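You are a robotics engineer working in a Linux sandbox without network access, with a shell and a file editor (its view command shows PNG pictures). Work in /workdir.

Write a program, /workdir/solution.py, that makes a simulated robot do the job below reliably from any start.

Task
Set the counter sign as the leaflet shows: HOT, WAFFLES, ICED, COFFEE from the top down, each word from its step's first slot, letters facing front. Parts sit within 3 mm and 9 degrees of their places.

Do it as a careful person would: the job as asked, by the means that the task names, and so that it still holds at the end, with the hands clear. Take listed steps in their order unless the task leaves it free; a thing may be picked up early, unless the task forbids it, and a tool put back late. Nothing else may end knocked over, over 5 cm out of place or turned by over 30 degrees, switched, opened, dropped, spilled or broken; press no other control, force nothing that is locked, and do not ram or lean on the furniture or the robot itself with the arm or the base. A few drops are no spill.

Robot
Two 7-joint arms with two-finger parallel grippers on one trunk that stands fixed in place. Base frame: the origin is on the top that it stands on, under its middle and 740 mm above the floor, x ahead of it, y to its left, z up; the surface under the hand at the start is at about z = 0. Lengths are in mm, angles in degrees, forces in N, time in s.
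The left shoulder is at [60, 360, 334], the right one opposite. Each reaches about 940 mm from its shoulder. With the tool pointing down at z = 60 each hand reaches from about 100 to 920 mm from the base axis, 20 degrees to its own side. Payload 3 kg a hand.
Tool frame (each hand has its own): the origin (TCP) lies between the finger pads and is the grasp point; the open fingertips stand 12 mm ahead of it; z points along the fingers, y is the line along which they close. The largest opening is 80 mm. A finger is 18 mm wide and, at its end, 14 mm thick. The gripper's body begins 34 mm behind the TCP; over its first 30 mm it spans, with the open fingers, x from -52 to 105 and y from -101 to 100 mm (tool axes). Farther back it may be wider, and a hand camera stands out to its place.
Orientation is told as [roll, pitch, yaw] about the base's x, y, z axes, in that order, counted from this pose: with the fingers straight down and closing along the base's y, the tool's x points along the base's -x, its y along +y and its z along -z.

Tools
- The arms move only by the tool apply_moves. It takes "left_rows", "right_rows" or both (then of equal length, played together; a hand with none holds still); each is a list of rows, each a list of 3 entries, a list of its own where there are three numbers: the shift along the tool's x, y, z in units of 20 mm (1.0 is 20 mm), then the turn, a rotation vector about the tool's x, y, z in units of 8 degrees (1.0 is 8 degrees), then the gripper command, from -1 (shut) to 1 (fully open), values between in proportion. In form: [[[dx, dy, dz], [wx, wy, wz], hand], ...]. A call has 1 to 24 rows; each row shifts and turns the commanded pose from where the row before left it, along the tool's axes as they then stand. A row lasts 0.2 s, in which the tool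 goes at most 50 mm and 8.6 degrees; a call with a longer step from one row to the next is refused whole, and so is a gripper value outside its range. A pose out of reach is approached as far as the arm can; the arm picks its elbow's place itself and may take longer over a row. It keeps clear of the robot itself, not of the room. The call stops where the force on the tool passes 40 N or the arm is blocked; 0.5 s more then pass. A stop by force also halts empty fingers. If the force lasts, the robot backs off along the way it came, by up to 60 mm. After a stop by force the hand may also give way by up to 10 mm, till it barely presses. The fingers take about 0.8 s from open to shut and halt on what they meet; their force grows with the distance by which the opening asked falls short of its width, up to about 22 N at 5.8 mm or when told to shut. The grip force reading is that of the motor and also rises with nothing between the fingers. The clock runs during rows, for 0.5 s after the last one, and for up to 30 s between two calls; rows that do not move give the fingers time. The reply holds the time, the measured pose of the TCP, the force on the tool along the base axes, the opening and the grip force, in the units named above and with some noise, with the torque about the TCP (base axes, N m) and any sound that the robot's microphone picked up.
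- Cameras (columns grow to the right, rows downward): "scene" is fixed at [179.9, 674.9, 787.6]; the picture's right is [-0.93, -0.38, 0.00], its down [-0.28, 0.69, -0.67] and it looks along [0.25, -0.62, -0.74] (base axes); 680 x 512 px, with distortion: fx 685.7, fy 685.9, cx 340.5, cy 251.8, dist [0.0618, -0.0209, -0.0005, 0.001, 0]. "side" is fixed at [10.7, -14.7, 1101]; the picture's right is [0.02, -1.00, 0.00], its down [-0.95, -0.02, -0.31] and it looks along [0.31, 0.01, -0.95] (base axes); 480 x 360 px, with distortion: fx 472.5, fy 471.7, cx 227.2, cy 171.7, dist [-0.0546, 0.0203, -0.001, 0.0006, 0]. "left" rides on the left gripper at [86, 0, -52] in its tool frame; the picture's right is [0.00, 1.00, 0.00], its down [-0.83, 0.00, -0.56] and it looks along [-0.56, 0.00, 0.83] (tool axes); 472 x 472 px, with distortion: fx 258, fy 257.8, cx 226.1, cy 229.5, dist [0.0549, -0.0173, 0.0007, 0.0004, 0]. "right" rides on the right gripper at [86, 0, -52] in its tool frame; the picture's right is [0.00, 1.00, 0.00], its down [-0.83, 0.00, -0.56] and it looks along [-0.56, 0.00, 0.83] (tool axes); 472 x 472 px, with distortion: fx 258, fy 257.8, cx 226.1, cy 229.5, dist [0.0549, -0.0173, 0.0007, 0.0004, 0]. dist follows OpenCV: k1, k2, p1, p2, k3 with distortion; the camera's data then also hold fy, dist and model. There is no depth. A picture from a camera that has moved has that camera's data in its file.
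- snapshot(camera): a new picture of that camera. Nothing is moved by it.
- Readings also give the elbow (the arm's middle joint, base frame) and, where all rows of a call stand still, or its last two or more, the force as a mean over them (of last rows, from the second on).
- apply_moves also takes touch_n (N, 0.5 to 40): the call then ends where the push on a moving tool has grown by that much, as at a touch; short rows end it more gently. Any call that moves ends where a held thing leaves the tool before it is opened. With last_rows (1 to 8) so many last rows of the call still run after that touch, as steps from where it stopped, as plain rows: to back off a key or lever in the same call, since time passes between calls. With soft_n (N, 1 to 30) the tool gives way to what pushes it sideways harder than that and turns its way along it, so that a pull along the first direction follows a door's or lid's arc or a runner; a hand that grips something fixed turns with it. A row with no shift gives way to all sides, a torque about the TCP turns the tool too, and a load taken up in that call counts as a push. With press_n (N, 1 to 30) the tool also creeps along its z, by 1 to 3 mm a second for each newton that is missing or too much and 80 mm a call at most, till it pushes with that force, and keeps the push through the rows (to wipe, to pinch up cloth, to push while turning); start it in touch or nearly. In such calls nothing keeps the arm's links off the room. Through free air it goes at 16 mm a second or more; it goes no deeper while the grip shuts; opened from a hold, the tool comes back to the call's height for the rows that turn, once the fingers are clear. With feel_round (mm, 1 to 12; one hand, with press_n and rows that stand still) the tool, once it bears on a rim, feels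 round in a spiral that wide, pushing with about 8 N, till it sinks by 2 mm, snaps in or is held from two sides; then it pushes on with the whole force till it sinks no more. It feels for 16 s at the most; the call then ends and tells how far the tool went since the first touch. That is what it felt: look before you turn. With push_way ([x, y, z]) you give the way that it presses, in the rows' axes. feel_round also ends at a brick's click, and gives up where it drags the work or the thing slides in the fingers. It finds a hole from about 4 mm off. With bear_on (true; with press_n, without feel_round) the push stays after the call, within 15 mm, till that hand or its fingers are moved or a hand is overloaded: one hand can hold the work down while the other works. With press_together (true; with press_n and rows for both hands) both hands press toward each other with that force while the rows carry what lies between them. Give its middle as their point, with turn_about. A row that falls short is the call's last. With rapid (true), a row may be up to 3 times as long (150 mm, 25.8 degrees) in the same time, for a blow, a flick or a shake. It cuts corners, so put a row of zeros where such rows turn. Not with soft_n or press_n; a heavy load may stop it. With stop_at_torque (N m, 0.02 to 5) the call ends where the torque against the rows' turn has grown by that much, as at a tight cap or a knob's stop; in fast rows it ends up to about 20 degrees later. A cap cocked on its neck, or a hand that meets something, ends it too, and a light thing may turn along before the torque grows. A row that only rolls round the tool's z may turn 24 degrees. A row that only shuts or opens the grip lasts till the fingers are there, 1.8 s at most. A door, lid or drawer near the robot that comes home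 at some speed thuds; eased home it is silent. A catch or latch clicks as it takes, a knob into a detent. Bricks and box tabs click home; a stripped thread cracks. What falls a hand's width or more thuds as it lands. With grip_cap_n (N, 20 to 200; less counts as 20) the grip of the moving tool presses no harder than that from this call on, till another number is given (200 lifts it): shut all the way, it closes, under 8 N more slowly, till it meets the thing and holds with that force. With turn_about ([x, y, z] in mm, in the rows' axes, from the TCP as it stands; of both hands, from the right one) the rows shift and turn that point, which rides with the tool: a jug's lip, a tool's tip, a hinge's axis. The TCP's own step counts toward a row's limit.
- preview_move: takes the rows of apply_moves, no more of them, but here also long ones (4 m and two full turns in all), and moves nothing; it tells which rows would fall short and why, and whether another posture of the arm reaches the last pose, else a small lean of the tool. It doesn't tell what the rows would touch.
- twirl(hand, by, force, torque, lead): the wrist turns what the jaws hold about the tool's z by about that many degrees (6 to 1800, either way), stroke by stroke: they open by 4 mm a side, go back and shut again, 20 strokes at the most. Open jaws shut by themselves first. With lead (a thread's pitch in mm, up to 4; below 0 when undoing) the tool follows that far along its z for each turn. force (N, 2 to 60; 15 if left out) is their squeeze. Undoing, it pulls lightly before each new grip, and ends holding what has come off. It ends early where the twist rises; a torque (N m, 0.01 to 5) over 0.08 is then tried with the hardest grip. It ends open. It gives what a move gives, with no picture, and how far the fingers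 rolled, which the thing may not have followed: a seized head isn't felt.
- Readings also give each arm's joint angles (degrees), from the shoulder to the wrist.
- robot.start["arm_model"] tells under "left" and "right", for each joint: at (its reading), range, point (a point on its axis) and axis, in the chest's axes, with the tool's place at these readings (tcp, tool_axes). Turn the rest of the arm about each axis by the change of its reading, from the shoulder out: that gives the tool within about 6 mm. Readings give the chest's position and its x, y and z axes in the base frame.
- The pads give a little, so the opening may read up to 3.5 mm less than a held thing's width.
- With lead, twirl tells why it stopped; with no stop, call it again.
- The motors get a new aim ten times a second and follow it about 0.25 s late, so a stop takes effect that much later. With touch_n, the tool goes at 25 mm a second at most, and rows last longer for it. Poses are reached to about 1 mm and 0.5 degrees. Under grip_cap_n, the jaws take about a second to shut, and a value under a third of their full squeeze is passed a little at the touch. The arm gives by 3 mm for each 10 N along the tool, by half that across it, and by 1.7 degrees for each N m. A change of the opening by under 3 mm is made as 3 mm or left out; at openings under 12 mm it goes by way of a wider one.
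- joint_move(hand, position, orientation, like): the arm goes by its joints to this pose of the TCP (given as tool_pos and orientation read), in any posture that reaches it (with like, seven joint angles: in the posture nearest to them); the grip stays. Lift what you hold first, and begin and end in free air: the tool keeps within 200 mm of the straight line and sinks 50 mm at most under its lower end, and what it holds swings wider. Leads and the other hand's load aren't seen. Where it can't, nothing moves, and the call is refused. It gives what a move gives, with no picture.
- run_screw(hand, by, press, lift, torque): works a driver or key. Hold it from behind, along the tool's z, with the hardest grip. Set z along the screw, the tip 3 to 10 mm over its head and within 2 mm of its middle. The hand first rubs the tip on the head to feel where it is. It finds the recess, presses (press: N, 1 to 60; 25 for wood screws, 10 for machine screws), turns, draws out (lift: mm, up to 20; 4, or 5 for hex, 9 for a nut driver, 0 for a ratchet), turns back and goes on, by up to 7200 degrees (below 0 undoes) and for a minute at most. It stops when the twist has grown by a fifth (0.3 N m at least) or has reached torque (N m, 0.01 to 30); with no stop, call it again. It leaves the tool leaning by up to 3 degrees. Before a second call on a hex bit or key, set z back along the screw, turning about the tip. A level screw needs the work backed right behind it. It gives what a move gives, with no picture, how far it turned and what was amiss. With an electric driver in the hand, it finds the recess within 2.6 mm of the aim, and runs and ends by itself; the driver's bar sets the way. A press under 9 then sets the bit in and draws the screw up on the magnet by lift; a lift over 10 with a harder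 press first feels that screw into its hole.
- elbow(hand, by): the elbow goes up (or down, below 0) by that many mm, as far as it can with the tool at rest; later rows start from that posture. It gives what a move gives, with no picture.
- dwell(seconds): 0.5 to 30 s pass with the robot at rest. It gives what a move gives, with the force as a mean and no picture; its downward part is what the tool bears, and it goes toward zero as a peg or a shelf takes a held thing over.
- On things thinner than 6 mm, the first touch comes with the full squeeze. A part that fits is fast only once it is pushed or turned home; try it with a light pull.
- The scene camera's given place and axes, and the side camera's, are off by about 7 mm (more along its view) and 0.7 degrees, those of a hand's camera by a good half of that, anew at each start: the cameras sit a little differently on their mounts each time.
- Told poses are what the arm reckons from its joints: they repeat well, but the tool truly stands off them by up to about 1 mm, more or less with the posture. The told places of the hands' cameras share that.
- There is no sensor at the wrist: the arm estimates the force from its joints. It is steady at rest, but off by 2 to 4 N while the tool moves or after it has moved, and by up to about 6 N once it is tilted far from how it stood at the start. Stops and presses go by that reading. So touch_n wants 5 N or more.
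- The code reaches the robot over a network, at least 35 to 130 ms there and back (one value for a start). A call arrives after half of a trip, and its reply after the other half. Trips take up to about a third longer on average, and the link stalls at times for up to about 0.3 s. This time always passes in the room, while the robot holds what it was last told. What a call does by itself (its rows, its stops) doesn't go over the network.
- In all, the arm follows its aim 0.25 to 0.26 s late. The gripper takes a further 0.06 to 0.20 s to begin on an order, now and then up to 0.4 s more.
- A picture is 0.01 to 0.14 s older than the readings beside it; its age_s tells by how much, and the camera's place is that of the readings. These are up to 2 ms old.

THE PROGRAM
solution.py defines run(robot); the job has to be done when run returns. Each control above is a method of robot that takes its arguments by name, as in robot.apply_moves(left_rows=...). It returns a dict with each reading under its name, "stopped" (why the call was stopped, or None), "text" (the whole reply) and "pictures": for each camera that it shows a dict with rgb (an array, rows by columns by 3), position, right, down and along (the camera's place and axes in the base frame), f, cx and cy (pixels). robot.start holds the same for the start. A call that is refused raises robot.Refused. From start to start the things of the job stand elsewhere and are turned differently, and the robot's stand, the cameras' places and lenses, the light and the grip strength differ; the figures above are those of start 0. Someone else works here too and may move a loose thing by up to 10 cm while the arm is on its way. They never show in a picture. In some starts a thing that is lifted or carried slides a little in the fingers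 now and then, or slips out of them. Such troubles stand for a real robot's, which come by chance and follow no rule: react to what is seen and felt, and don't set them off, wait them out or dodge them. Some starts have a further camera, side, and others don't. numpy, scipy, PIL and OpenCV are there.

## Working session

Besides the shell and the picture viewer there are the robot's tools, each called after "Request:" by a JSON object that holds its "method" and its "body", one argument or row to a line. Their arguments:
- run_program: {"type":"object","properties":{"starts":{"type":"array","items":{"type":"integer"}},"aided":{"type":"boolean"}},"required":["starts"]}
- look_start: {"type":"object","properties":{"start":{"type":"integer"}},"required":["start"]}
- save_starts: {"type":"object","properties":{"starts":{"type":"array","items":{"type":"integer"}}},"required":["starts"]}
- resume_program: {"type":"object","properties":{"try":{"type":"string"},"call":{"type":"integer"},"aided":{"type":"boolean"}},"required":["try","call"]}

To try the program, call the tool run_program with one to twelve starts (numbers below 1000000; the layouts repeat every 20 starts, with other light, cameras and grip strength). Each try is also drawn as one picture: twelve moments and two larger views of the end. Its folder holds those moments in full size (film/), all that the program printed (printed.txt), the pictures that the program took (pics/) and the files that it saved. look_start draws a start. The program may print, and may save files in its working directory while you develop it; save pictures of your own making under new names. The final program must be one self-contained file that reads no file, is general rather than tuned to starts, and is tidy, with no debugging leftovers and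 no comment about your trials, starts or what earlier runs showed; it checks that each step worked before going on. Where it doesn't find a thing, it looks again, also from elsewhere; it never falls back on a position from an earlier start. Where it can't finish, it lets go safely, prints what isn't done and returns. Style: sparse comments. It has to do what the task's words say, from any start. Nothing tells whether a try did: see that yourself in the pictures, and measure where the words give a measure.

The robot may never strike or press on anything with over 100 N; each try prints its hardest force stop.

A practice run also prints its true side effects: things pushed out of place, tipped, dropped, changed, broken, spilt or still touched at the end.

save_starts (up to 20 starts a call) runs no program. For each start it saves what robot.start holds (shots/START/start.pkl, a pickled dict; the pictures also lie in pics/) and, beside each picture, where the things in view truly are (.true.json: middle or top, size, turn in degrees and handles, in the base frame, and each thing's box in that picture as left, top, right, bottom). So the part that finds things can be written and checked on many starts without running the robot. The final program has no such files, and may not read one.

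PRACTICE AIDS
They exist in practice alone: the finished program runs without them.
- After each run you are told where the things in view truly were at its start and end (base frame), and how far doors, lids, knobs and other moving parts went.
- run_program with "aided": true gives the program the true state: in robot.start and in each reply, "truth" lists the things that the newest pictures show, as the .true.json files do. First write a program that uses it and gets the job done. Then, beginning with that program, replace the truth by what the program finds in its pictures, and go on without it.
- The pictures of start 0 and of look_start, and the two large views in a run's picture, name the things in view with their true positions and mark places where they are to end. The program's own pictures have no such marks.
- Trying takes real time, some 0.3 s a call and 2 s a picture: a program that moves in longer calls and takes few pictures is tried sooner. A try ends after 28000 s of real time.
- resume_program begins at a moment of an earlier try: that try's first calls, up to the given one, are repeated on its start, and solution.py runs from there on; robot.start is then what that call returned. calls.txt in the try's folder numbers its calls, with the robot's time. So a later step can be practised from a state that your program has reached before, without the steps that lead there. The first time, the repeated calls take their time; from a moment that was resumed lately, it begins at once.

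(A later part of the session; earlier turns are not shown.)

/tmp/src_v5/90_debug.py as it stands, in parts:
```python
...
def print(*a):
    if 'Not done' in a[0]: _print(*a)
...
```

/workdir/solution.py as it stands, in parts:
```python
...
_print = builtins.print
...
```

Request:
{"method": "run_program", "body": {
  "starts": [100,101,102,103,104,105,106,107,108,109]
}}

```text
start 100: the program ran to its end; ended at 910 s after 621 calls; force stops 0; side effects: none; picture: runs/027_start100/film.png
truly, at the start (base frame, mm): sign stand middle [312.0, -40.0, 64.0], turned -87.0 degrees; letter c tile middle [253.0, 190.0, 26.0], turned -94.0 degrees; letter o tile middle [268.0, -313.0, 26.0], turned -90.0 degrees; letter f tile middle [362.0, 333.0, 26.0], turned -94.0 degrees; letter f tile middle [260.0, 309.0, 26.0], turned -94.0 degrees; letter e tile middle [456.0, 237.0, 26.0], turned -94.0 degrees; letter e tile middle [368.0, -403.0, 26.0], turned -90.0 degrees; letter i tile middle [268.0, -373.0, 26.0], turned -90.0 degrees; letter c tile middle [368.0, -223.0, 26.0], turned -90.0 degrees; letter e tile middle [468.0, -313.0, 26.0], turned -90.0 degrees; letter d tile middle [452.0, 177.0, 26.0], turned -94.0 degrees; letter w tile middle [397.0, 227.0, 26.0], turned 19.0 degrees; letter a tile middle [268.0, -253.0, 26.0], turned -90.0 degrees; letter f tile middle [468.0, -253.0, 26.0], turned -90.0 degrees; letter f tile middle [468.0, -373.0, 26.0], turned -90.0 degrees; letter l tile middle [351.0, 153.0, 26.0], turned -94.0 degrees
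truly, at the end (base frame, mm): sign stand middle [315.0, -39.0, 64.0], turned -88.0 degrees; letter c tile middle [290.0, 23.0, 72.0], turned -88.0 degrees; letter o tile middle [243.0, 20.0, 38.0], turned -89.0 degrees; letter f tile middle [337.0, -8.0, 106.0], turned -88.0 degrees; letter f tile middle [338.0, -38.0, 106.0], turned -87.0 degrees; letter e tile middle [249.0, -104.0, 38.0], turned -88.0 degrees; letter e tile middle [248.0, -73.0, 38.0], turned -88.0 degrees; letter i tile middle [288.0, 53.0, 72.0], turned -87.0 degrees; letter c tile middle [242.0, 51.0, 38.0], turned -88.0 degrees; letter e tile middle [291.0, -9.0, 72.0], turned -88.0 degrees; letter d tile middle [292.0, -40.0, 72.0], turned -88.0 degrees; letter w tile middle [334.0, 54.0, 106.0], turned -88.0 degrees; letter a tile middle [335.0, 24.0, 106.0], turned -87.0 degrees; letter f tile middle [247.0, -41.0, 38.0], turned -88.0 degrees; letter f tile middle [245.0, -11.0, 38.0], turned -87.0 degrees; letter l tile middle [339.0, -69.0, 106.0], turned -88.0 degrees
 909.8 END seated 20 calls 618 real 547 cpu 61 sounds 0 troubles 1 feel 0

start 101: the program ran to its end; ended at 897 s after 603 calls; force stops 0; side effects: none; picture: runs/027_start101/film.png
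truly, at the start (base frame, mm): sign stand middle [368.0, 62.0, 64.0], turned -90.0 degrees; letter c tile middle [266.0, 290.0, 26.0], turned -84.0 degrees; letter o tile middle [252.0, -237.0, 26.0], turned -88.0 degrees; letter f tile middle [350.0, 450.0, 26.0], turned -84.0 degrees; letter f tile middle [253.0, 410.0, 26.0], turned -84.0 degrees; letter e tile middle [458.0, 371.0, 26.0], turned -84.0 degrees; letter e tile middle [355.0, -324.0, 26.0], turned -88.0 degrees; letter i tile middle [254.0, -297.0, 26.0], turned -88.0 degrees; letter c tile middle [349.0, -144.0, 26.0], turned -88.0 degrees; letter e tile middle [452.0, -231.0, 26.0], turned -88.0 degrees; letter d tile middle [464.0, 311.0, 26.0], turned -84.0 degrees; letter w tile middle [314.0, 331.0, 26.0], turned 85.0 degrees; letter a tile middle [250.0, -177.0, 26.0], turned -88.0 degrees; letter f tile middle [450.0, -171.0, 26.0], turned -88.0 degrees; letter f tile middle [454.0, -291.0, 26.0], turned -88.0 degrees; letter l tile middle [368.0, 271.0, 26.0], turned -84.0 degrees
truly, at the end (base frame, mm): sign stand middle [369.0, 62.0, 64.0], turned -90.0 degrees; letter c tile middle [346.0, 125.0, 72.0], turned -90.0 degrees; letter o tile middle [438.0, 124.0, 140.0], turned -90.0 degrees; letter f tile middle [392.0, 62.0, 106.0], turned -90.0 degrees; letter f tile middle [392.0, 93.0, 106.0], turned -90.0 degrees; letter e tile middle [300.0, 1.0, 38.0], turned -90.0 degrees; letter e tile middle [391.0, 0.0, 106.0], turned -90.0 degrees; letter i tile middle [345.0, 156.0, 72.0], turned -90.0 degrees; letter c tile middle [300.0, 156.0, 38.0], turned -90.0 degrees; letter e tile middle [345.0, 93.0, 72.0], turned -91.0 degrees; letter d tile middle [345.0, 63.0, 72.0],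 turned -90.0 degrees; letter w tile middle [392.0, 156.0, 106.0], turned -91.0 degrees; letter a tile middle [392.0, 124.0, 106.0], turned -90.0 degrees; letter f tile middle [300.0, 62.0, 38.0], turned -90.0 degrees; letter f tile middle [299.0, 94.0, 38.0], turned -90.0 degrees; letter l tile middle [391.0, 31.0, 106.0], turned -91.0 degrees
 897.1 END seated 20 calls 602 real 532 cpu 47 sounds 0 troubles 0 feel 0

start 102: the program ran to its end; ended at 824 s after 562 calls; force stops 0; side effects: none; picture: runs/027_start102/film.png
truly, at the start (base frame, mm): sign stand middle [358.0, -37.0, 64.0], turned -93.0 degrees; letter c tile middle [267.0, 200.0, 26.0], turned -91.0 degrees; letter o tile middle [268.0, -313.0, 26.0], turned -90.0 degrees; letter f tile middle [370.0, 348.0, 26.0], turned -91.0 degrees; letter f tile middle [270.0, 320.0, 26.0], turned -91.0 degrees; letter e tile middle [468.0, 257.0, 26.0], turned -91.0 degrees; letter e tile middle [368.0, -403.0, 26.0], turned -90.0 degrees; letter i tile middle [268.0, -373.0, 26.0], turned -90.0 degrees; letter c tile middle [368.0, -223.0, 26.0], turned -90.0 degrees; letter e tile middle [440.0, -289.0, 26.0], turned 89.0 degrees; letter d tile middle [467.0, 197.0, 26.0], turned -91.0 degrees; letter w tile middle [314.0, 213.0, 26.0], turned 168.0 degrees; letter a tile middle [268.0, -253.0, 26.0], turned -90.0 degrees; letter f tile middle [436.0, -331.0, 26.0], turned 103.0 degrees; letter f tile middle [468.0, -373.0, 26.0], turned -90.0 degrees; letter l tile middle [367.0, 168.0, 26.0], turned -91.0 degrees
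truly, at the end (base frame, mm): sign stand middle [359.0, -37.0, 64.0], turned -94.0 degrees; letter c tile middle [339.0, 26.0, 72.0], turned -94.0 degrees; letter o tile middle [432.0, 20.0, 140.0], turned -94.0 degrees; letter f tile middle [292.0, -2.0, 38.0], turned -93.0 degrees; letter f tile middle [383.0, -7.0, 106.0], turned -93.0 degrees; letter e tile middle [337.0, -5.0, 72.0], turned -93.0 degrees; letter e tile middle [287.0, -63.0, 38.0], turned -94.0 degrees; letter i tile middle [342.0, 57.0, 72.0], turned -94.0 degrees; letter c tile middle [296.0, 61.0, 38.0], turned -94.0 degrees; letter e tile middle [286.0, -94.0, 38.0], turned -94.0 degrees; letter d tile middle [335.0, -36.0, 72.0], turned -94.0 degrees; letter w tile middle [387.0, 55.0, 106.0], turned -94.0 degrees; letter a tile middle [386.0, 23.0, 106.0], turned -94.0 degrees; letter f tile middle [289.0, -32.0, 38.0], turned -94.0 degrees; letter f tile middle [381.0, -38.0, 106.0], turned -94.0 degrees; letter l tile middle [379.0, -70.0, 106.0], turned -94.0 degrees
 823.9 END seated 20 calls 560 real 499 cpu 42 sounds 0 troubles 0 feel 2

start 103: the program ran to its end; ended at 829 s after 583 calls; force stops 0; side effects: none; picture: runs/027_start103/film.png
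truly, at the start (base frame, mm): sign stand middle [366.0, -43.0, 64.0], turned -89.0 degrees; letter c tile middle [277.0, 193.0, 26.0], turned -91.0 degrees; letter o tile middle [247.0, -317.0, 26.0], turned -92.0 degrees; letter f tile middle [379.0, 341.0, 26.0], turned -91.0 degrees; letter f tile middle [279.0, 313.0, 26.0], turned -91.0 degrees; letter e tile middle [478.0, 250.0, 26.0], turned -91.0 degrees; letter e tile middle [344.0, -410.0, 26.0], turned -92.0 degrees; letter i tile middle [245.0, -377.0, 26.0], turned -92.0 degrees; letter c tile middle [350.0, -231.0, 26.0], turned -92.0 degrees; letter e tile middle [447.0, -324.0, 26.0], turned -92.0 degrees; letter d tile middle [477.0, 190.0, 26.0], turned -91.0 degrees; letter w tile middle [414.0, 280.0, 26.0], turned -132.0 degrees; letter a tile middle [249.0, -257.0, 26.0], turned -92.0 degrees; letter f tile middle [449.0, -264.0, 26.0], turned -92.0 degrees; letter f tile middle [445.0, -384.0, 26.0], turned -92.0 degrees; letter l tile middle [377.0, 161.0, 26.0], turned -91.0 degrees
truly, at the end (base frame, mm): sign stand middle [366.0, -42.0, 64.0], turned -89.0 degrees; letter c tile middle [341.0, 19.0, 72.0], turned -89.0 degrees; letter o tile middle [434.0, 20.0, 140.0], turned -89.0 degrees; letter f tile middle [296.0, -13.0, 38.0], turned -88.0 degrees; letter f tile middle [389.0, -41.0, 106.0], turned -88.0 degrees; letter e tile middle [342.0, -12.0, 72.0], turned -89.0 degrees; letter e tile middle [390.0, -104.0, 106.0], turned -89.0 degrees; letter i tile middle [340.0, 50.0, 72.0], turned -89.0 degrees; letter c tile middle [295.0, 49.0, 38.0], turned -89.0 degrees; letter e tile middle [298.0, -106.0, 38.0], turned -89.0 degrees; letter d tile middle [343.0, -43.0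, 72.0], turned -89.0 degrees; letter w tile middle [387.0, 51.0, 106.0], turned -89.0 degrees; letter a tile middle [388.0, 19.0, 106.0], turned -89.0 degrees; letter f tile middle [388.0, -11.0, 106.0], turned -89.0 degrees; letter f tile middle [298.0, -44.0, 38.0], turned -89.0 degrees; letter l tile middle [390.0, -73.0, 106.0], turned -90.0 degrees
 828.8 END seated 20 calls 583 real 499 cpu 46 sounds 0 troubles 0 feel 0

start 104: the program ran to its end; ended at 849 s after 572 calls; force stops 0; side effects: none; picture: runs/027_start104/film.png
truly, at the start (base frame, mm): sign stand middle [343.0, 68.0, 64.0], turned 7.0 degrees; letter c tile middle [279.0, 282.0, 26.0], turned -87.0 degrees; letter o tile middle [263.0, -219.0, 26.0], turned -89.0 degrees; letter f tile middle [370.0, 437.0, 26.0], turned -87.0 degrees; letter f tile middle [272.0, 401.0, 26.0], turned -87.0 degrees; letter e tile middle [475.0, 353.0, 26.0], turned -87.0 degrees; letter e tile middle [365.0, -307.0, 26.0], turned -89.0 degrees; letter i tile middle [264.0, -279.0, 26.0], turned -89.0 degrees; letter c tile middle [361.0, -127.0, 26.0], turned -89.0 degrees; letter e tile middle [463.0, -215.0, 26.0], turned -89.0 degrees; letter d tile middle [479.0, 293.0, 26.0], turned -87.0 degrees; letter w tile middle [315.0, 371.0, 26.0], turned -129.0 degrees; letter a tile middle [261.0, -159.0, 26.0], turned -89.0 degrees; letter f tile middle [461.0, -155.0, 26.0], turned -89.0 degrees; letter f tile middle [464.0, -275.0, 26.0], turned -89.0 degrees; letter l tile middle [380.0, 257.0, 26.0], turned -87.0 degrees
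truly, at the end (base frame, mm): sign stand middle [342.0, 70.0, 64.0], turned 6.0 degrees; letter c tile middle [283.0, 41.0, 72.0], turned 6.0 degrees; letter o tile middle [273.0, 132.0, 140.0], turned 6.0 degrees; letter f tile middle [319.0, -2.0, 38.0], turned 6.0 degrees; letter f tile middle [340.0, 93.0, 106.0], turned 6.0 degrees; letter e tile middle [313.0, 44.0, 72.0], turned 6.0 degrees; letter e tile middle [380.0, 4.0, 38.0], turned 6.0 degrees; letter i tile middle [252.0, 37.0, 72.0], turned 6.0 degrees; letter c tile middle [256.0, -9.0, 38.0], turned 4.0 degrees; letter e tile middle [402.0, 100.0, 106.0], turned 6.0 degrees; letter d tile middle [345.0, 46.0, 72.0], turned 6.0 degrees; letter w tile middle [247.0, 83.0, 106.0], turned 6.0 degrees; letter a tile middle [278.0, 86.0, 106.0], turned 6.0 degrees; letter f tile middle [309.0, 90.0, 106.0], turned 6.0 degrees; letter f tile middle [349.0, 1.0, 38.0], turned 6.0 degrees; letter l tile middle [370.0, 96.0, 106.0], turned 6.0 degrees
 848.8 END seated 20 calls 571 real 510 cpu 45 sounds 0 troubles 0 feel 0

start 105: the program ran to its end; ended at 850 s after 589 calls; force stops 0; side effects: none; picture: runs/027_start105/film.png
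truly, at the start (base frame, mm): sign stand middle [321.0, -86.0, 64.0], turned -92.0 degrees; letter c tile middle [286.0, 127.0, 26.0], turned -88.0 degrees; letter o tile middle [268.0, -363.0, 26.0], turned -90.0 degrees; letter f tile middle [381.0, 280.0, 26.0], turned -88.0 degrees; letter f tile middle [282.0, 246.0, 26.0], turned -88.0 degrees; letter e tile middle [484.0, 193.0, 26.0], turned -88.0 degrees; letter e tile middle [368.0, -453.0, 26.0], turned -90.0 degrees; letter i tile middle [268.0, -423.0, 26.0], turned -90.0 degrees; letter c tile middle [368.0, -273.0, 26.0], turned -90.0 degrees; letter e tile middle [468.0, -363.0, 26.0], turned -90.0 degrees; letter d tile middle [486.0, 133.0, 26.0], turned -88.0 degrees; letter w tile middle [337.0, 129.0, 26.0], turned 86.0 degrees; letter a tile middle [268.0, -303.0, 26.0], turned -90.0 degrees; letter f tile middle [429.0, -372.0, 26.0], turned -99.0 degrees; letter f tile middle [468.0, -423.0, 26.0], turned -90.0 degrees; letter l tile middle [387.0, 100.0, 26.0], turned -88.0 degrees
truly, at the end (base frame, mm): sign stand middle [321.0, -86.0, 64.0], turned -92.0 degrees; letter c tile middle [301.0, -23.0, 72.0], turned -92.0 degrees; letter o tile middle [393.0, -27.0, 140.0], turned -92.0 degrees; letter f tile middle [253.0, -52.0, 38.0], turned -92.0 degrees; letter f tile middle [345.0, -55.0, 106.0], turned -92.0 degrees; letter e tile middle [251.0, -114.0, 38.0], turned -92.0 degrees; letter e tile middle [299.0, -54.0, 72.0], turned -92.0 degrees; letter i tile middle [301.0, 8.0, 72.0], turned -93.0 degrees; letter c tile middle [255.0, 10.0, 38.0], turned -93.0 degrees; letter e tile middle [341.0, -149.0, 106.0], turned -92.0 degrees; letter d tile middle [298.0, -85.0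, 72.0], turned -92.0 degrees; letter w tile middle [347.0, 6.0, 106.0], turned -92.0 degrees; letter a tile middle [346.0, -25.0, 106.0], turned -92.0 degrees; letter f tile middle [251.0, -83.0, 38.0], turned -93.0 degrees; letter f tile middle [343.0, -86.0, 106.0], turned -92.0 degrees; letter l tile middle [343.0, -118.0, 106.0], turned -93.0 degrees
 850.1 END seated 20 calls 586 real 510 cpu 50 sounds 0 troubles 0 feel 0

start 106: the program ran to its end; ended at 987 s after 649 calls; force stops 0; side effects: none; picture: runs/027_start106/film.png
truly, at the start (base frame, mm): sign stand middle [329.0, -43.0, 64.0], turned -88.0 degrees; letter c tile middle [247.0, 179.0, 26.0], turned -88.0 degrees; letter o tile middle [263.0, -316.0, 26.0], turned -90.0 degrees; letter f tile middle [341.0, 333.0, 26.0], turned -88.0 degrees; letter f tile middle [242.0, 299.0, 26.0], turned -88.0 degrees; letter e tile middle [444.0, 247.0, 26.0], turned -88.0 degrees; letter e tile middle [363.0, -406.0, 26.0], turned -90.0 degrees; letter i tile middle [263.0, -376.0, 26.0], turned -90.0 degrees; letter c tile middle [363.0, -226.0, 26.0], turned -90.0 degrees; letter e tile middle [463.0, -316.0, 26.0], turned -90.0 degrees; letter d tile middle [447.0, 187.0, 26.0], turned -88.0 degrees; letter w tile middle [284.0, 263.0, 26.0], turned -76.0 degrees; letter a tile middle [263.0, -256.0, 26.0], turned -90.0 degrees; letter f tile middle [431.0, -311.0, 26.0], turned 176.0 degrees; letter f tile middle [463.0, -376.0, 26.0], turned -90.0 degrees; letter l tile middle [348.0, 153.0, 26.0], turned -88.0 degrees
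truly, at the end (base frame, mm): sign stand middle [330.0, -43.0, 64.0], turned -88.0 degrees; letter c tile middle [304.0, 18.0, 72.0], turned -88.0 degrees; letter o tile middle [396.0, 20.0, 140.0], turned -88.0 degrees; letter f tile middle [260.0, -46.0, 38.0], turned -88.0 degrees; letter f tile middle [353.0, -43.0, 106.0], turned -88.0 degrees; letter e tile middle [262.0, -108.0, 38.0], turned -88.0 degrees; letter e tile middle [306.0, -13.0, 72.0], turned -88.0 degrees; letter i tile middle [303.0, 48.0, 72.0], turned -88.0 degrees; letter c tile middle [258.0, 47.0, 38.0], turned -88.0 degrees; letter e tile middle [354.0, -105.0, 106.0], turned -88.0 degrees; letter d tile middle [306.0, -44.0, 72.0], turned -88.0 degrees; letter w tile middle [349.0, 50.0, 106.0], turned -88.0 degrees; letter a tile middle [350.0, 19.0, 106.0], turned -88.0 degrees; letter f tile middle [260.0, -14.0, 38.0], turned -88.0 degrees; letter f tile middle [352.0, -12.0, 106.0], turned -88.0 degrees; letter l tile middle [353.0, -74.0, 106.0], turned -90.0 degrees
 987.2 END seated 20 calls 647 real 579 cpu 61 sounds 0 troubles 0 feel 0

start 107: the program ran to its end; ended at 1004 s after 649 calls; force stops 0; side effects: none; picture: runs/027_start107/film.png
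truly, at the start (base frame, mm): sign stand middle [318.0, -38.0, 64.0], turned -90.0 degrees; letter c tile middle [254.0, 188.0, 26.0], turned -83.0 degrees; letter o tile middle [211.0, -318.0, 26.0], turned -89.0 degrees; letter f tile middle [335.0, 349.0, 26.0], turned -83.0 degrees; letter f tile middle [239.0, 307.0, 26.0], turned -83.0 degrees; letter e tile middle [445.0, 272.0, 26.0], turned -83.0 degrees; letter e tile middle [313.0, -406.0, 26.0], turned -89.0 degrees; letter i tile middle [212.0, -378.0, 26.0], turned -89.0 degrees; letter c tile middle [310.0, -226.0, 26.0], turned -89.0 degrees; letter e tile middle [411.0, -314.0, 26.0], turned -89.0 degrees; letter d tile middle [453.0, 213.0, 26.0], turned -83.0 degrees; letter w tile middle [372.0, 252.0, 26.0], turned 90.0 degrees; letter a tile middle [210.0, -258.0, 26.0], turned -89.0 degrees; letter f tile middle [410.0, -254.0, 26.0], turned -89.0 degrees; letter f tile middle [412.0, -374.0, 26.0], turned -89.0 degrees; letter l tile middle [357.0, 170.0, 26.0], turned -83.0 degrees
truly, at the end (base frame, mm): sign stand middle [320.0, -37.0, 64.0], turned -91.0 degrees; letter c tile middle [251.0, 56.0, 38.0], turned -90.0 degrees; letter o tile middle [389.0, 24.0, 140.0], turned -91.0 degrees; letter f tile middle [343.0, -6.0, 106.0], turned -90.0 degrees; letter f tile middle [342.0, -37.0, 106.0], turned -90.0 degrees; letter e tile middle [250.0, -99.0, 38.0], turned -91.0 degrees; letter e tile middle [341.0, -99.0, 106.0], turned -91.0 degrees; letter i tile middle [297.0, 55.0, 72.0], turned -90.0 degrees; letter c tile middle [297.0, 25.0, 72.0], turned -90.0 degrees; letter e tile middle [250.0, -67.0, 38.0], turned -90.0 degrees; letter d tile middle [296.0, -37.0, 72.0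], turned -91.0 degrees; letter w tile middle [343.0, 55.0, 106.0], turned -91.0 degrees; letter a tile middle [343.0, 24.0, 106.0], turned -91.0 degrees; letter f tile middle [250.0, -36.0, 38.0], turned -90.0 degrees; letter f tile middle [250.0, -5.0, 38.0], turned -91.0 degrees; letter l tile middle [342.0, -69.0, 106.0], turned -91.0 degrees
1003.7 END seated 20 calls 647 real 563 cpu 50 sounds 0 troubles 0 feel 3

start 108: the program ran to its end; ended at 791 s after 558 calls; force stops 0; side effects: none; picture: runs/027_start108/film.png
truly, at the start (base frame, mm): sign stand middle [361.0, 11.0, 64.0], turned -90.0 degrees; letter c tile middle [286.0, 240.0, 26.0], turned -94.0 degrees; letter o tile middle [257.0, -263.0, 26.0], turned -95.0 degrees; letter f tile middle [395.0, 383.0, 26.0], turned -94.0 degrees; letter f tile middle [294.0, 359.0, 26.0], turned -94.0 degrees; letter e tile middle [489.0, 287.0, 26.0], turned -94.0 degrees; letter e tile middle [349.0, -362.0, 26.0], turned -95.0 degrees; letter i tile middle [252.0, -323.0, 26.0], turned -95.0 degrees; letter c tile middle [364.0, -182.0, 26.0], turned -95.0 degrees; letter e tile middle [456.0, -280.0, 26.0], turned -95.0 degrees; letter d tile middle [486.0, 227.0, 26.0], turned -94.0 degrees; letter w tile middle [349.0, 347.0, 26.0], turned 60.0 degrees; letter a tile middle [262.0, -204.0, 26.0], turned -95.0 degrees; letter f tile middle [461.0, -221.0, 26.0], turned -95.0 degrees; letter f tile middle [451.0, -340.0, 26.0], turned -95.0 degrees; letter l tile middle [384.0, 203.0, 26.0], turned -94.0 degrees
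truly, at the end (base frame, mm): sign stand middle [362.0, 12.0, 64.0], turned -91.0 degrees; letter c tile middle [339.0, 74.0, 72.0], turned -91.0 degrees; letter o tile middle [432.0, 73.0, 140.0], turned -91.0 degrees; letter f tile middle [294.0, 43.0, 38.0], turned -91.0 degrees; letter f tile middle [385.0, 12.0, 106.0], turned -91.0 degrees; letter e tile middle [339.0, 42.0, 72.0], turned -91.0 degrees; letter e tile middle [384.0, -51.0, 106.0], turned -91.0 degrees; letter i tile middle [340.0, 105.0, 72.0], turned -91.0 degrees; letter c tile middle [294.0, 105.0, 38.0], turned -91.0 degrees; letter e tile middle [292.0, -49.0, 38.0], turned -91.0 degrees; letter d tile middle [339.0, 12.0, 72.0], turned -91.0 degrees; letter w tile middle [386.0, 105.0, 106.0], turned -91.0 degrees; letter a tile middle [386.0, 73.0, 106.0], turned -91.0 degrees; letter f tile middle [385.0, 42.0, 106.0], turned -91.0 degrees; letter f tile middle [293.0, 12.0, 38.0], turned -91.0 degrees; letter l tile middle [385.0, -20.0, 106.0], turned -90.0 degrees
 790.8 END seated 20 calls 558 real 467 cpu 45 sounds 0 troubles 0 feel 0

start 109: the program ran to its end; ended at 934 s after 634 calls; force stops 0; side effects: none; picture: runs/027_start109/film.png
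truly, at the start (base frame, mm): sign stand middle [350.0, -41.0, 64.0], turned -89.0 degrees; letter c tile middle [269.0, 176.0, 26.0], turned -90.0 degrees; letter o tile middle [255.0, -333.0, 26.0], turned -92.0 degrees; letter f tile middle [370.0, 326.0, 26.0], turned -90.0 degrees; letter f tile middle [270.0, 296.0, 26.0], turned -90.0 degrees; letter e tile middle [469.0, 235.0, 26.0], turned -90.0 degrees; letter e tile middle [352.0, -426.0, 26.0], turned -92.0 degrees; letter i tile middle [253.0, -393.0, 26.0], turned -92.0 degrees; letter c tile middle [358.0, -246.0, 26.0], turned -92.0 degrees; letter e tile middle [428.0, -324.0, 26.0], turned -34.0 degrees; letter d tile middle [469.0, 175.0, 26.0], turned -90.0 degrees; letter w tile middle [430.0, 216.0, 26.0], turned 106.0 degrees; letter a tile middle [257.0, -273.0, 26.0], turned -92.0 degrees; letter f tile middle [487.0, -295.0, 26.0], turned -92.0 degrees; letter f tile middle [453.0, -400.0, 26.0], turned -92.0 degrees; letter l tile middle [369.0, 146.0, 26.0], turned -90.0 degrees
truly, at the end (base frame, mm): sign stand middle [351.0, -41.0, 64.0], turned -89.0 degrees; letter c tile middle [326.0, 20.0, 72.0], turned -89.0 degrees; letter o tile middle [418.0, 22.0, 140.0], turned -89.0 degrees; letter f tile middle [281.0, -12.0, 38.0], turned -88.0 degrees; letter f tile middle [373.0, -9.0, 106.0], turned -88.0 degrees; letter e tile middle [283.0, -105.0, 38.0], turned -89.0 degrees; letter e tile middle [375.0, -102.0, 106.0], turned -88.0 degrees; letter i tile middle [325.0, 51.0, 72.0], turned -88.0 degrees; letter c tile middle [279.0, 50.0, 38.0], turned -88.0 degrees; letter e tile middle [282.0, -74.0, 38.0], turned -89.0 degrees; letter d tile middle [327.0, -42.0,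 72.0], turned -89.0 degrees; letter w tile middle [371.0, 52.0, 106.0], turned -89.0 degrees; letter a tile middle [372.0, 22.0, 106.0], turned -89.0 degrees; letter f tile middle [373.0, -40.0, 106.0], turned -89.0 degrees; letter f tile middle [281.0, -43.0, 38.0], turned -89.0 degrees; letter l tile middle [374.0, -72.0, 106.0], turned -89.0 degrees
 934.3 END seated 20 calls 634 real 537 cpu 52 sounds 0 troubles 0 feel 0
```

```bash
cd /workdir; ls runs/027_start100/pics | tail -4; cat > dev/ends.py <<'E'
import sys,glob,cv2,numpy as np,json,re,os
ims=[]
for d in sorted(glob.glob(f'/workdir/runs/{sys.argv[1]}_*')):
    f=sorted(glob.glob(d+'/pics/*.png'),key=lambda p:int(re.match(r'\d+',os.path.basename(p)).group()))[-1]
    im=cv2.rotate(cv2.imread(f),cv2.ROTATE_180).astype(np.float32)
    im=(255*np.clip(im/np.percentile(im,99),0,1)**.75).astype(np.uint8)
    im=cv2.resize(im,(400,400),interpolation=cv2.INTER_AREA); cv2.putText(im,d.split('start')[1],(5,25),0,.8,(0,0,255),2); ims.append(im)
while len(ims)%4: ims.append(ims[0]*0)
cv2.imwrite('/workdir/view/ends.png',np.vstack([np.hstack(ims[i:i+4]) for i in range(0,len(ims),4)]))
E
python3 dev/ends.py 027; ./lg 027_start100 'TROUBLE|LOST|SEARCH'; grep -c "LOST" runs/027*/out.txt
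```

```text
671_right.json
671_right.png
674_right.json
674_right.png
 318.3 TROUBLE the left arm was stopped: stopped in row 15 (left hand): the force on the tool changed by as much as was asked; the commanded pose now lies on the row's line, as far along as the tool g
runs/027_start100/out.txt:0
runs/027_start101/out.txt:0
runs/027_start102/out.txt:0
runs/027_start103/out.txt:0
runs/027_start104/out.txt:0
runs/027_start105/out.txt:0
runs/027_start106/out.txt:0
runs/027_start107/out.txt:0
runs/027_start108/out.txt:1
runs/027_start109/out.txt:0
```

View /workdir/view/ends.png

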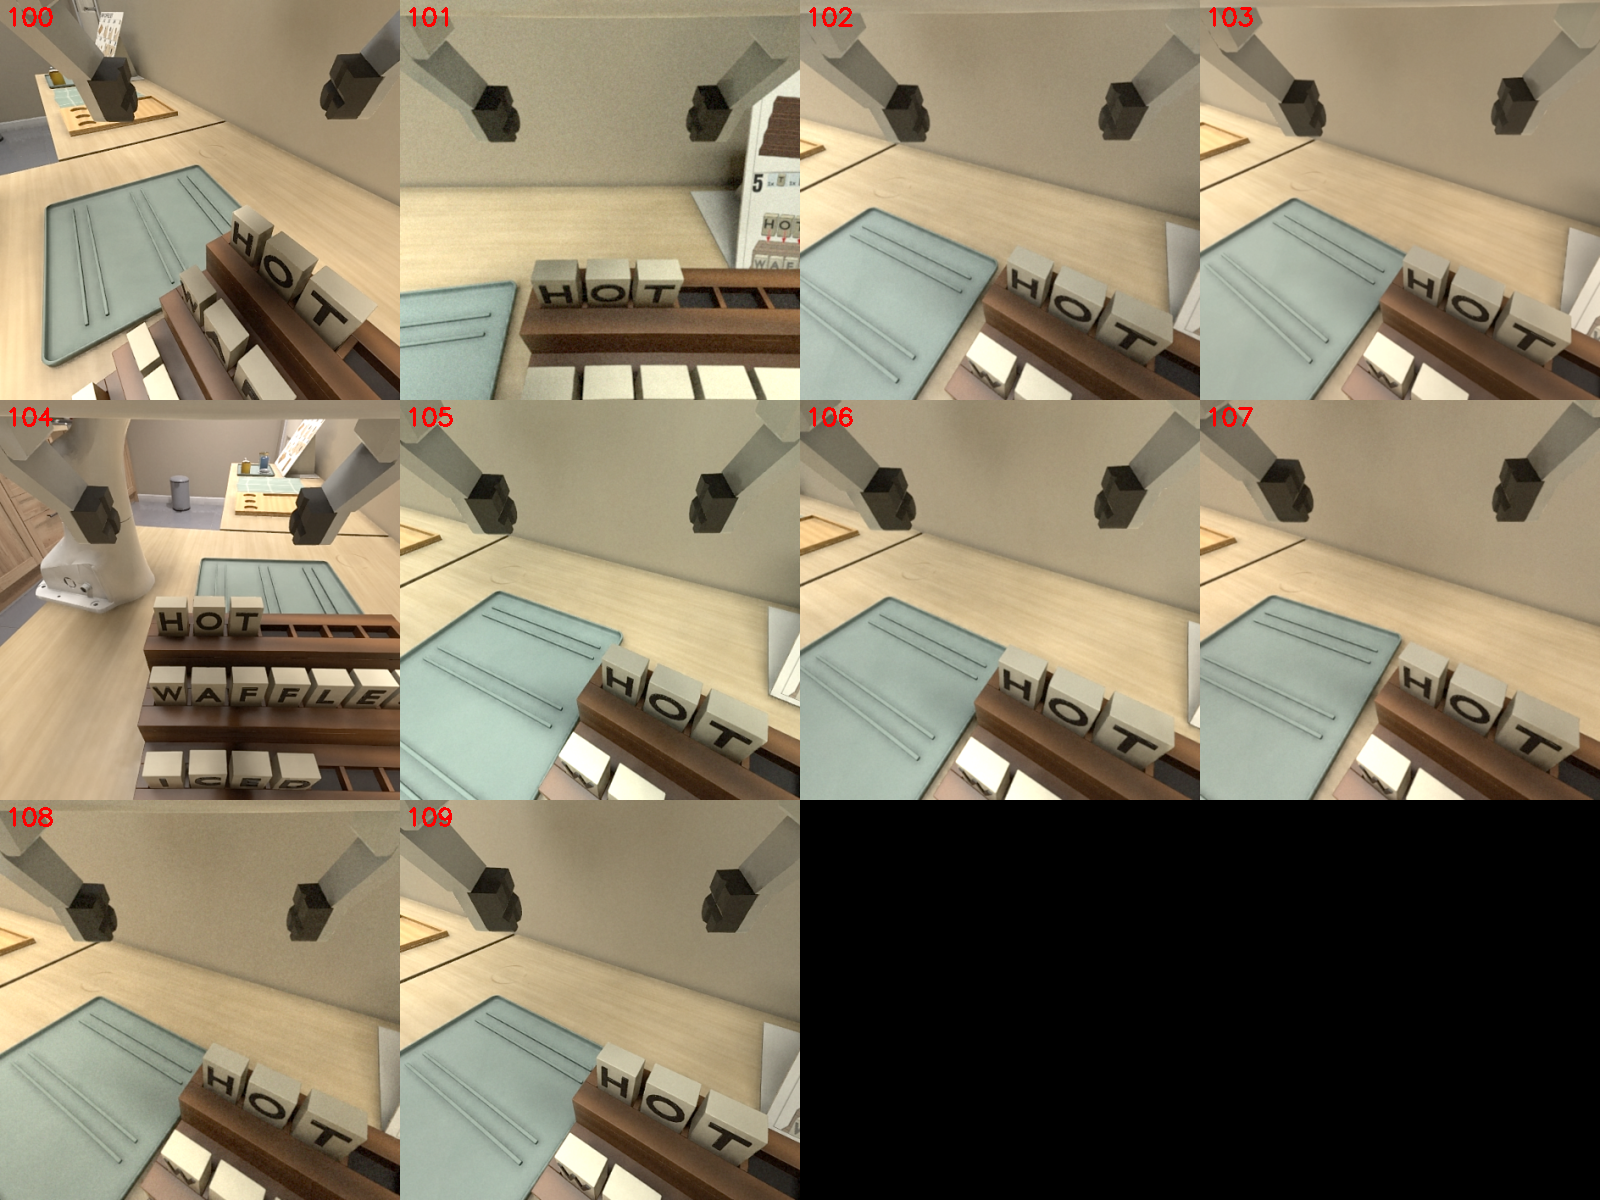

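```bash
cd /workdir; awk '$1>290 && $1<335' runs/027_start100/out.txt | sed 's/np.float64//g' | cut -c1-170; grep -B4 -A12 LOST runs/027_start108/out.txt | cut -c1-150; grep -h -B3 FEEL runs/027*/out.txt | grep -E "down|FEEL"
```

```text
 291.2     mv joint l [ 281. -189.  206.] [-0.31 -0.19 -0.32] gap 17.6
 293.7     mv joint l [ 311. -261.  200.] [ 0.09 -0.32 -0.3 ] gap 17.6
 295.0     mv rows l [ 311. -261.  196.] [-0.01 -0.22 -0.3 ] gap 27.6
 295.0   [view 46]
 295.0   refit [-1.1  -0.14  0.04  0.    0.    0.39] 10 1.00
 300.7     mv rows l [ 310. -261.   73.] [-0.32  0.52 -0.24] gap 27.6
 300.7   [view 47]
 300.7   refit [-0.59  0.52 -0.01  0.    0.   -1.71] 10 0.71
 301.6     mv rows l [ 310. -261.   70.] [-0.73  0.1  -0.43] gap 27.6
 303.0     mv rows l [ 310. -261.   51.] [-0.23  0.2   0.37] gap 27.6
 304.2     mv rows l [ 309. -261.   51.] [-0.17  0.15  0.38] gap 13.6
 304.2   gap 13.6 [0.3  0.05 0.47]
 306.8     mv rows l [ 309. -261.  235.] [ 0.17  0.52 -0.59] gap 13.6
 309.2     mv joint l [ 280. -189.  242.] [-0.04 -0.15  0.15] gap 13.6
 311.7     mv joint l [ 246. -106.  235.] [ 0.07 -0.62  0.43] gap 13.6
 311.7   [view 48]
 311.7   in hand [-0.05  0.88  0.17] [ 1.53  1.38 -0.35] 11 1.00 13.6
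 311.7   stand [ 1.17 -0.02  0.36  0.22] 60 0.94 [0.08 0.06 0.13]
 318.3   STOP rows stopped in row 15 (left hand): the force on the tool changed by as much as was asked; the commanded 
 318.3     mv rows l [ 246. -107.   85.] [ 0.08 -0.99 21.69] gap 13.6
 318.3 TROUBLE the left arm was stopped: stopped in row 15 (left hand): the force on the tool changed by as much as was asked; the commanded pose now lies on the row's li
 320.7     mv rows l [ 246. -108.  236.] [ 0.    0.2  -0.26] gap 13.6
 323.1     mv joint l [ 278. -164.  239.] [-0.2  -0.52  0.01] gap 13.6
 325.5     mv joint l [ 310. -214.  236.] [-0.28 -0.38  0.39] gap 13.6
 325.5   [view 49]
 325.5   in hand [-0.47  0.05  0.17] [-0.42  0.51  0.23] 11 1.00 13.6
 333.3     mv rows l [ 310. -214.   59.] [ 0.17 -0.74  0.57] gap 13.6
 334.9     mv rows l [ 310. -214.   50.] [ 0.17 -0.64  1.17] gap 13.6
 334.9   put [ 0.17 -0.64  0.17] [-0.7, 1.3, 2.7]
 315.6     mv rows l [ 293. -318.   58.] [-0.1  -0.25 -0.29] gap 25.0
 317.3   STOP rows stopped in row 5 (left hand): the force on the tool changed by as much as was asked; the commanded p
 317.3     mv rows l [ 293. -318.   49.] [ 0.2  -0.05  5.51] gap 25.0
 317.3   put [ 0.2  -0.05  4.51] [-0.2, -1.3, 2.3]
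 317.3   LOST I [ 293.6  -317.7    30.52]
 318.3     mv rows l [ 293. -318.   54.] [-1.   0.  -0.1] gap 35.9
 319.5     mv rows l [ 293. -318.   94.] [-0.25  0.4  -0.28] gap 35.9
 319.5 SEARCH [ 293.6  -317.7    30.52] 280
 321.4     mv rows l [ 293. -318.  202.] [ 0.11  0.7  -0.08] gap 35.9
 323.1     mv joint l [ 409. -173.  250.] [0.22 0.12 0.37] gap 35.9
 324.7     mv joint l [450.   0. 270.] [0.3 0.4 0.6] gap 35.9
 326.0     mv joint l [527. 159. 408.] [0.73 0.39 0.22] gap 35.9
 328.1     mv joint l [500. 330. 540.] [ 1.1 -1.  -0.5] gap 35.9
 329.8     mv joint r [ 435. -315.  367.] [0.2  0.49 0.54] gap 79.6
 331.3     mv joint r [ 308. -315.  214.] [0.14 0.03 0.2 ] gap 79.6
 331.3   [view 50]
 333.0     mv joint r [ 339. -390.  214.] [-0.22 -0.4   0.6 ] gap 79.6
 685.9   FEEL [ 2.63 -3.63 -0.31] [-0.5, 0.1, 0.7]
 717.3   FEEL [ 0.39 -0.49 -0.41] [-1.1, -0.3, 1.4]
 192.0   FEEL [ 0.57 -2.47  0.46] [-1.0, 0.2, 1.2]
 331.1   FEEL [ 1.76  0.08 -0.24] [-0.2, 2.1, 0.9]
 957.4   FEEL [-0.91 -2.75  0.84] [-0.1, 1.2, 1.6]
```

```bash
cd /workdir; grep -n -m3 "31[0-9]\.[0-9]" runs/027_start100/calls.txt | cut -c1-200; for s in 102 107; do grep -B12 FEEL runs/027_start$s/out.txt | grep -E "in hand|stand|down|FEEL|joint" | sed 's/np.float64//g' | cut -c1-130; done; grep -h "  down" runs/027*/out.txt | sed 's/.*down \[//; s/\] \[/ /; s/[],]//g' | python3 -c "
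import sys,numpy as np
a=np.array([l.split() for l in sys.stdin],float); np.set_printoptions(precision=2,suppress=True); print(len(a),a.mean(0),a.std(0)); print(np.sort(a[:,2])[-12:]); print(np.sort(np.linalg.norm(a[:,3:],axis=1))[-12:])"
```

```text
202:202 311.7 s joint_move
203:203 311.8 s snapshot
204:204 318.3 s apply_moves
 674.1   stand [ 0.4  -0.13  0.03  0.06] 40 1.00 [0.06 0.06 0.1 ]
 676.5   in hand [-0.29 -0.21  0.16] [-0.48  0.29 -0.48] 9 1.00 14.0
 676.5   stand [-0.14 -0.06  0.08 -0.04] 72 0.99 [0.05 0.05 0.06]
 679.6   down [-0.43  0.18 -8.41] [0.5, 0.9, 1.2]
 685.9   FEEL [ 2.63 -3.63 -0.31] [-0.5, 0.1, 0.7]
 707.0   stand [-0.21 -0.18  0.19  0.06] 37 1.00 [0.07 0.06 0.1 ]
 710.2   in hand [-0.05 -0.44 -0.07] [-1.38  0.27 -0.85] 7 1.00 14.0
 710.2   stand [0.02 0.12 0.19 0.01] 70 1.00 [0.05 0.04 0.06]
 713.2   down [ 0.33  0.12 -8.71] [-0.6, -0.9, 1.3]
 717.3   FEEL [ 0.39 -0.49 -0.41] [-1.1, -0.3, 1.4]
 173.8   stand [-0.36 -0.2  -0.11  0.28] 83 1.00 [0.06 0.06 0.07]
 178.8   in hand [-0.04  0.31 -0.08] [-0.36  0.35 -0.86] 7 1.00 14.0
 178.8   stand [ 0.13 -0.02 -0.22 -0.01] 103 0.94 [0.05 0.05 0.05]
 181.8   down [ 0.36 -0.07 -8.34] [-0.7, 1.0, 0.2]
 192.0   FEEL [ 0.57 -2.47  0.46] [-1.0, 0.2, 1.2]
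 317.8   stand [-0.58 -0.2  -0.73  0.24] 48 1.00 [0.09 0.06 0.12]
 323.0   in hand [ 0.03 -0.41  0.07] [-0.38  0.13 -0.61] 7 1.00 14.0
 323.0   stand [ 0.01  0.14 -0.43 -0.05] 60 0.94 [0.06 0.04 0.07]
 325.9   down [ -0.94  -0.13 -10.24] [0.0, 1.2, 1.7]
 331.1   FEEL [ 1.76  0.08 -0.24] [-0.2, 2.1, 0.9]
 942.0   stand [-0.6  -1.01 -0.57  0.32] 25 0.93 [0.09 0.12 0.23]
 944.4   in hand [-0.07 -0.1  -0.13] [-0.29  0.37 -0.15] 6 0.86 14.0
 944.4   stand [-0.12  0.26 -0.52 -0.02] 40 0.83 [0.06 0.07 0.11]
 947.3   down [ 0.1   0.44 -8.26] [-0.9, 0.3, 1.0]
 957.4   FEEL [-0.91 -2.75  0.84] [-0.1, 1.2, 1.6]
201 [-0.01  0.02 -0.87  0.08  0.12  0.81] [0.3  0.31 1.3  0.97 1.23 1.22]
[-0.26 -0.26 -0.26 -0.25 -0.21 -0.2  -0.19 -0.19 -0.19 -0.15 -0.01  0.11]
[4.07 4.14 4.18 4.18 4.24 4.27 4.43 4.54 4.99 5.09 5.36 5.87]
```

```bash
cd /workdir; cat > exp/e25.py <<'E'

def run(robot):
    readings = dict(robot.start)
    s = robot.start
    _print(s['left_tool_pos'], s['left_orientation'], s['left_joint angles'], s['left_ft_force'])
    def go(dz, n, **o):
        r = robot.apply_moves(left_rows=[[[0, 0, dz / 20], [0, 0, 0], -1]] * n, **o)
        _print(r['left_tool_pos'], r['left_ft_force'], r['left_elbow'], r['left_joint angles'], (r['stopped'] or '')[:30])
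        return r
    go(10, 9)
    for _ in range(6):
        go(10, 1)
    robot.snapshot(camera='scene')
    go(-10, 15)
    go(10, 15, touch_n=12)
E
cat src/*.py exp/e25.py > solution.py
```

```text
(no output)
```

Request:
{"method": "resume_program", "body": {
  "try": "027_start100",
  "call": 203,
  "aided": true
}}

```text
start 100: the program ran to its end; ended at 330 s after 10 calls; force stops 1, the hardest at 44 N; side effects: sign e15 is still touched; picture: runs/028_start100/film.png
truly, at the start (base frame, mm): sign stand middle [312.0, -40.0, 64.0], turned -87.0 degrees; letter c tile middle [253.0, 190.0, 26.0], turned -94.0 degrees; letter o tile middle [268.0, -313.0, 26.0], turned -90.0 degrees; letter f tile middle [362.0, 333.0, 26.0], turned -94.0 degrees; letter f tile middle [260.0, 309.0, 26.0], turned -94.0 degrees; letter e tile middle [456.0, 237.0, 26.0], turned -94.0 degrees; letter e tile middle [368.0, -403.0, 26.0], turned -90.0 degrees; letter i tile middle [268.0, -373.0, 26.0], turned -90.0 degrees; letter c tile middle [368.0, -223.0, 26.0], turned -90.0 degrees; letter e tile middle [468.0, -313.0, 26.0], turned -90.0 degrees; letter d tile middle [452.0, 177.0, 26.0], turned -94.0 degrees; letter w tile middle [397.0, 227.0, 26.0], turned 19.0 degrees; letter a tile middle [268.0, -253.0, 26.0], turned -90.0 degrees; letter f tile middle [468.0, -253.0, 26.0], turned -90.0 degrees; letter f tile middle [468.0, -373.0, 26.0], turned -90.0 degrees; letter l tile middle [351.0, 153.0, 26.0], turned -94.0 degrees
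truly, at the end (base frame, mm): sign stand middle [313.0, -40.0, 64.0], turned -87.0 degrees; letter c tile middle [253.0, 190.0, 26.0], turned -94.0 degrees; letter o tile middle [239.0, 18.0, 38.0], turned -87.0 degrees; letter f tile middle [362.0, 333.0, 26.0], turned -94.0 degrees; letter f tile middle [260.0, 309.0, 26.0], turned -94.0 degrees; letter e tile middle [247.0, -106.0, 38.0], turned -87.0 degrees; letter e tile middle [245.0, -75.0, 38.0], turned -87.0 degrees; letter i tile middle [268.0, -373.0, 26.0], turned -90.0 degrees; letter c tile middle [238.0, 49.0, 38.0], turned -87.0 degrees; letter e tile middle [468.0, -313.0, 26.0], turned -90.0 degrees; letter d tile middle [452.0, 177.0, 26.0], turned -94.0 degrees; letter w tile middle [397.0, 227.0, 26.0], turned 19.0 degrees; letter a tile middle [268.0, -253.0, 26.0], turned -90.0 degrees; letter f tile middle [244.0, -43.0, 38.0], turned -87.0 degrees; letter f tile middle [241.0, -13.0, 38.0], turned -87.0 degrees; letter l tile middle [351.0, 153.0, 26.0], turned -94.0 degrees
[246.3, -106.2, 235.7] [-0.1, 0.2, -87.2] [74.6, -0.2, -6.4, 134.2, 0.0, 46.2, -19.0] [-0.4, 0.1, 0.1]
[245.5, -106.5, 145.0] [-0.2, -0.1, 0.3] [111.0, 232.9, 631.0] [68.4, 10.2, -0.2, 137.2, 0.5, 32.5, -19.0] 
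[245.8, -106.2, 135.4] [-0.2, 0.9, 0.2] [112.8, 227.0, 627.0] [68.3, 11.4, -0.1, 137.3, 0.5, 31.2, -19.0] 
[246.0, -106.4, 125.1] [0.6, 1.2, 0.1] [115.9, 219.9, 624.1] [68.2, 12.8, 0.0, 137.3, 0.5, 29.8, -19.0] 
[245.9, -106.2, 115.3] [0.0, 0.5, 0.5] [119.0, 214.0, 619.9] [68.1, 14.2, 0.1, 137.2, 0.5, 28.4, -19.0] 
[246.0, -106.3, 106.5] [0.1, 1.3, 3.5] [121.0, 208.0, 617.0] [68.0, 15.5, 0.2, 137.1, 0.4, 27.3, -18.9] 
[247.3, -108.4, 105.8] [-1.8, 3.6, 24.9] [122.0, 207.0, 616.0] [67.7, 15.8, 0.4, 137.0, 0.7, 26.7, -19.3] 
[247.4, -109.8, 104.8] [-0.3, 0.4, 3.8] [123.0, 206.2, 614.9] [67.4, 16.1, 0.7, 136.8, 0.6, 26.4, -19.3] stopped in row 1 (left hand): 
[247.5, -107.4, 253.8] [0.8, -0.8, -0.1] [86.1, 294.1, 652.9] [65.8, -2.1, 2.2, 133.6, 0.7, 47.8, -19.3] 
[247.1, -109.5, 104.6] [-0.2, -0.5, 3.6] [123.0, 205.7, 615.2] [67.4, 16.0, 0.7, 136.9, 0.8, 26.3, -19.4]
```

```bash
cd /workdir; grep -vE "mv |\[view" runs/027_start100/out.txt | awk '$1>225 && $1<420' | sed 's/np.float64//g' | cut -c1-150
```

```text
 225.4   refit [-0.23  0.21  0.1   0.    0.    0.15] 15 1.00
 228.7   gap 13.6 [-0.26  0.03  0.12]
 234.0   in hand [ 0.13  0.48 -0.11] [ 0.01 -0.68 -0.4 ] 9 0.90 13.6
 234.0   stand [ 0.42 -0.61  1.1   0.01] 77 1.00 [0.05 0.05 0.07]
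 239.0   in hand [ 0.21 -0.38  0.25] [-0.56  0.24  0.21] 11 1.00 13.6
 239.0   stand [-0.05  0.16  1.05 -0.12] 93 0.92 [0.05 0.05 0.06]
 241.8   down [-0.41  0.2  -0.85] [-0.8, 0.0, 0.8]
 244.1   seat E [ 0.53 -0.79  1.64] 14 1.00 doubt 0 of 0
 244.1 MOVE E [456.43 237.22  26.  ] -93 ('left', (0.0), (0.0), (1.0), 0, 0.0, 0.0) (0, 5)
 255.9   refit [ 0.06 -0.54  0.07  0.    0.   -0.68] 10 1.00
 259.9   refit [-0.24  0.54  0.24  0.    0.   -0.19] 15 1.00
 263.4   gap 13.8 [-0.1   0.45  0.39]
 268.5   in hand [0.71 0.35 0.03] [-0.16  0.21 -0.1 ] 11 1.00 13.8
 268.5   stand [-1.21 -0.77  0.08  0.16] 50 1.00 [0.08 0.06 0.12]
 273.5   in hand [-0.05 -0.25 -0.1 ] [-0.27  0.53 -0.47] 7 1.00 13.6
 273.5   stand [0.04 0.02 0.18 0.02] 60 0.91 [0.07 0.04 0.08]
 276.4   down [ 0.4   0.16 -1.02] [-0.5, 0.5, 0.6]
 278.6   seat E [0.82 0.52 3.19] 10 1.00 doubt 0 of 0
 278.6 MOVE E [ 311.21 -260.98   26.  ] 130 ('left', (0.0), (0.0), (1.0), 0, 0.0, 0.0) (0, 5)
 295.0   refit [-1.1  -0.14  0.04  0.    0.    0.39] 10 1.00
 300.7   refit [-0.59  0.52 -0.01  0.    0.   -1.71] 10 0.71
 304.2   gap 13.6 [0.3  0.05 0.47]
 311.7   in hand [-0.05  0.88  0.17] [ 1.53  1.38 -0.35] 11 1.00 13.6
 311.7   stand [ 1.17 -0.02  0.36  0.22] 60 0.94 [0.08 0.06 0.13]
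 318.3   STOP rows stopped in row 15 (left hand): the force on the tool changed by as much as was asked; the commanded 
 318.3 TROUBLE the left arm was stopped: stopped in row 15 (left hand): the force on the tool changed by as much as was asked; the commanded pose now 
 325.5   in hand [-0.47  0.05  0.17] [-0.42  0.51  0.23] 11 1.00 13.6
 334.9   put [ 0.17 -0.64  0.17] [-0.7, 1.3, 2.7]
 337.0 MOVE E [ 246.63 -105.26   41.19] -88 ('left', (0.0), (0.0), (1.0), 0, 0, 0) [ 308. -264.   26.]
 347.8   refit [ 0.19 -0.77 -0.04  0.    0.    0.52] 10 1.00
 353.0   refit [0.04 1.23 0.02 0.   0.   2.12] 7 0.70
 356.3   gap 13.6 [ 0.45 -0.68 -0.16]
 360.2   in hand [-0.65  0.56 -0.5 ] [ 1.6   2.46 -0.07] 9 0.82 13.6
 368.1   STOP rows stopped in row 5 (left hand): the force on the tool changed by as much as was asked; the commanded p
 368.1   put [ 0.36 -0.01  3.78] [-0.1, 0.4, 2.1]
 370.3 MOVE E [ 308.36 -264.01   26.  ] -87 ('left', (0.0), (0.0), (1.0), 0, 0.0, 0.0) (0, 5)
 375.7   refit [ 0.62 -1.32  0.15  0.    0.   -0.39] 10 1.00
 379.7   refit [-0.47  0.82  0.25  0.    0.    0.57] 14 0.93
 383.2   gap 13.8 [0.61 0.36 0.19]
 387.1   in hand [0.77 0.28 0.17] [-0.17  0.34  0.03] 11 1.00 13.8
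 387.1   stand [-0.1  -0.06  0.22  0.03] 51 1.00 [0.08 0.06 0.11]
 392.2   in hand [-0.04  0.07 -0.07] [-0.05  0.35  0.17] 7 1.00 13.8
 392.2   stand [-0.12 -0.04  0.35  0.05] 66 0.99 [0.06 0.04 0.07]
 395.0   down [ 0.21  0.27 -0.4 ] [1.0, 0.5, 0.4]
 397.3   seat E [0.43 0.09 2.78] 10 1.00 doubt 0 of 0
 404.9   seat C [ 0.03 -0.03  0.51] 18 0.94 doubt 0 of 40
 404.9   seat O [ 0.19 -0.81  0.86] 19 1.00 doubt 0 of 40
 404.9   seat F [-0.04 -0.62  1.  ] 18 0.94 doubt 0 of 40
 404.9   seat F [-0.4  -0.07  2.11] 18 0.94 doubt 0 of 40
 404.9   seat E [-0.13 -0.4   1.83] 18 1.00 doubt 0 of 40
 404.9   seat E [-0.5  -0.62  2.13] 19 0.95 doubt 0 of 40
 404.9 MOVE I [ 269.11 -372.93   26.  ] -90 ('left', (0.0), (0.0), (1.0), 0, 0.0, 0.0) (1, 0)
 411.2   ROWS instead
 415.2   refit [-1.05  0.29  0.11  0.    0.    0.12] 10 1.00
 419.2   refit [ 0.17 -1.23 -0.15  0.    0.   -0.44] 15 1.00
```

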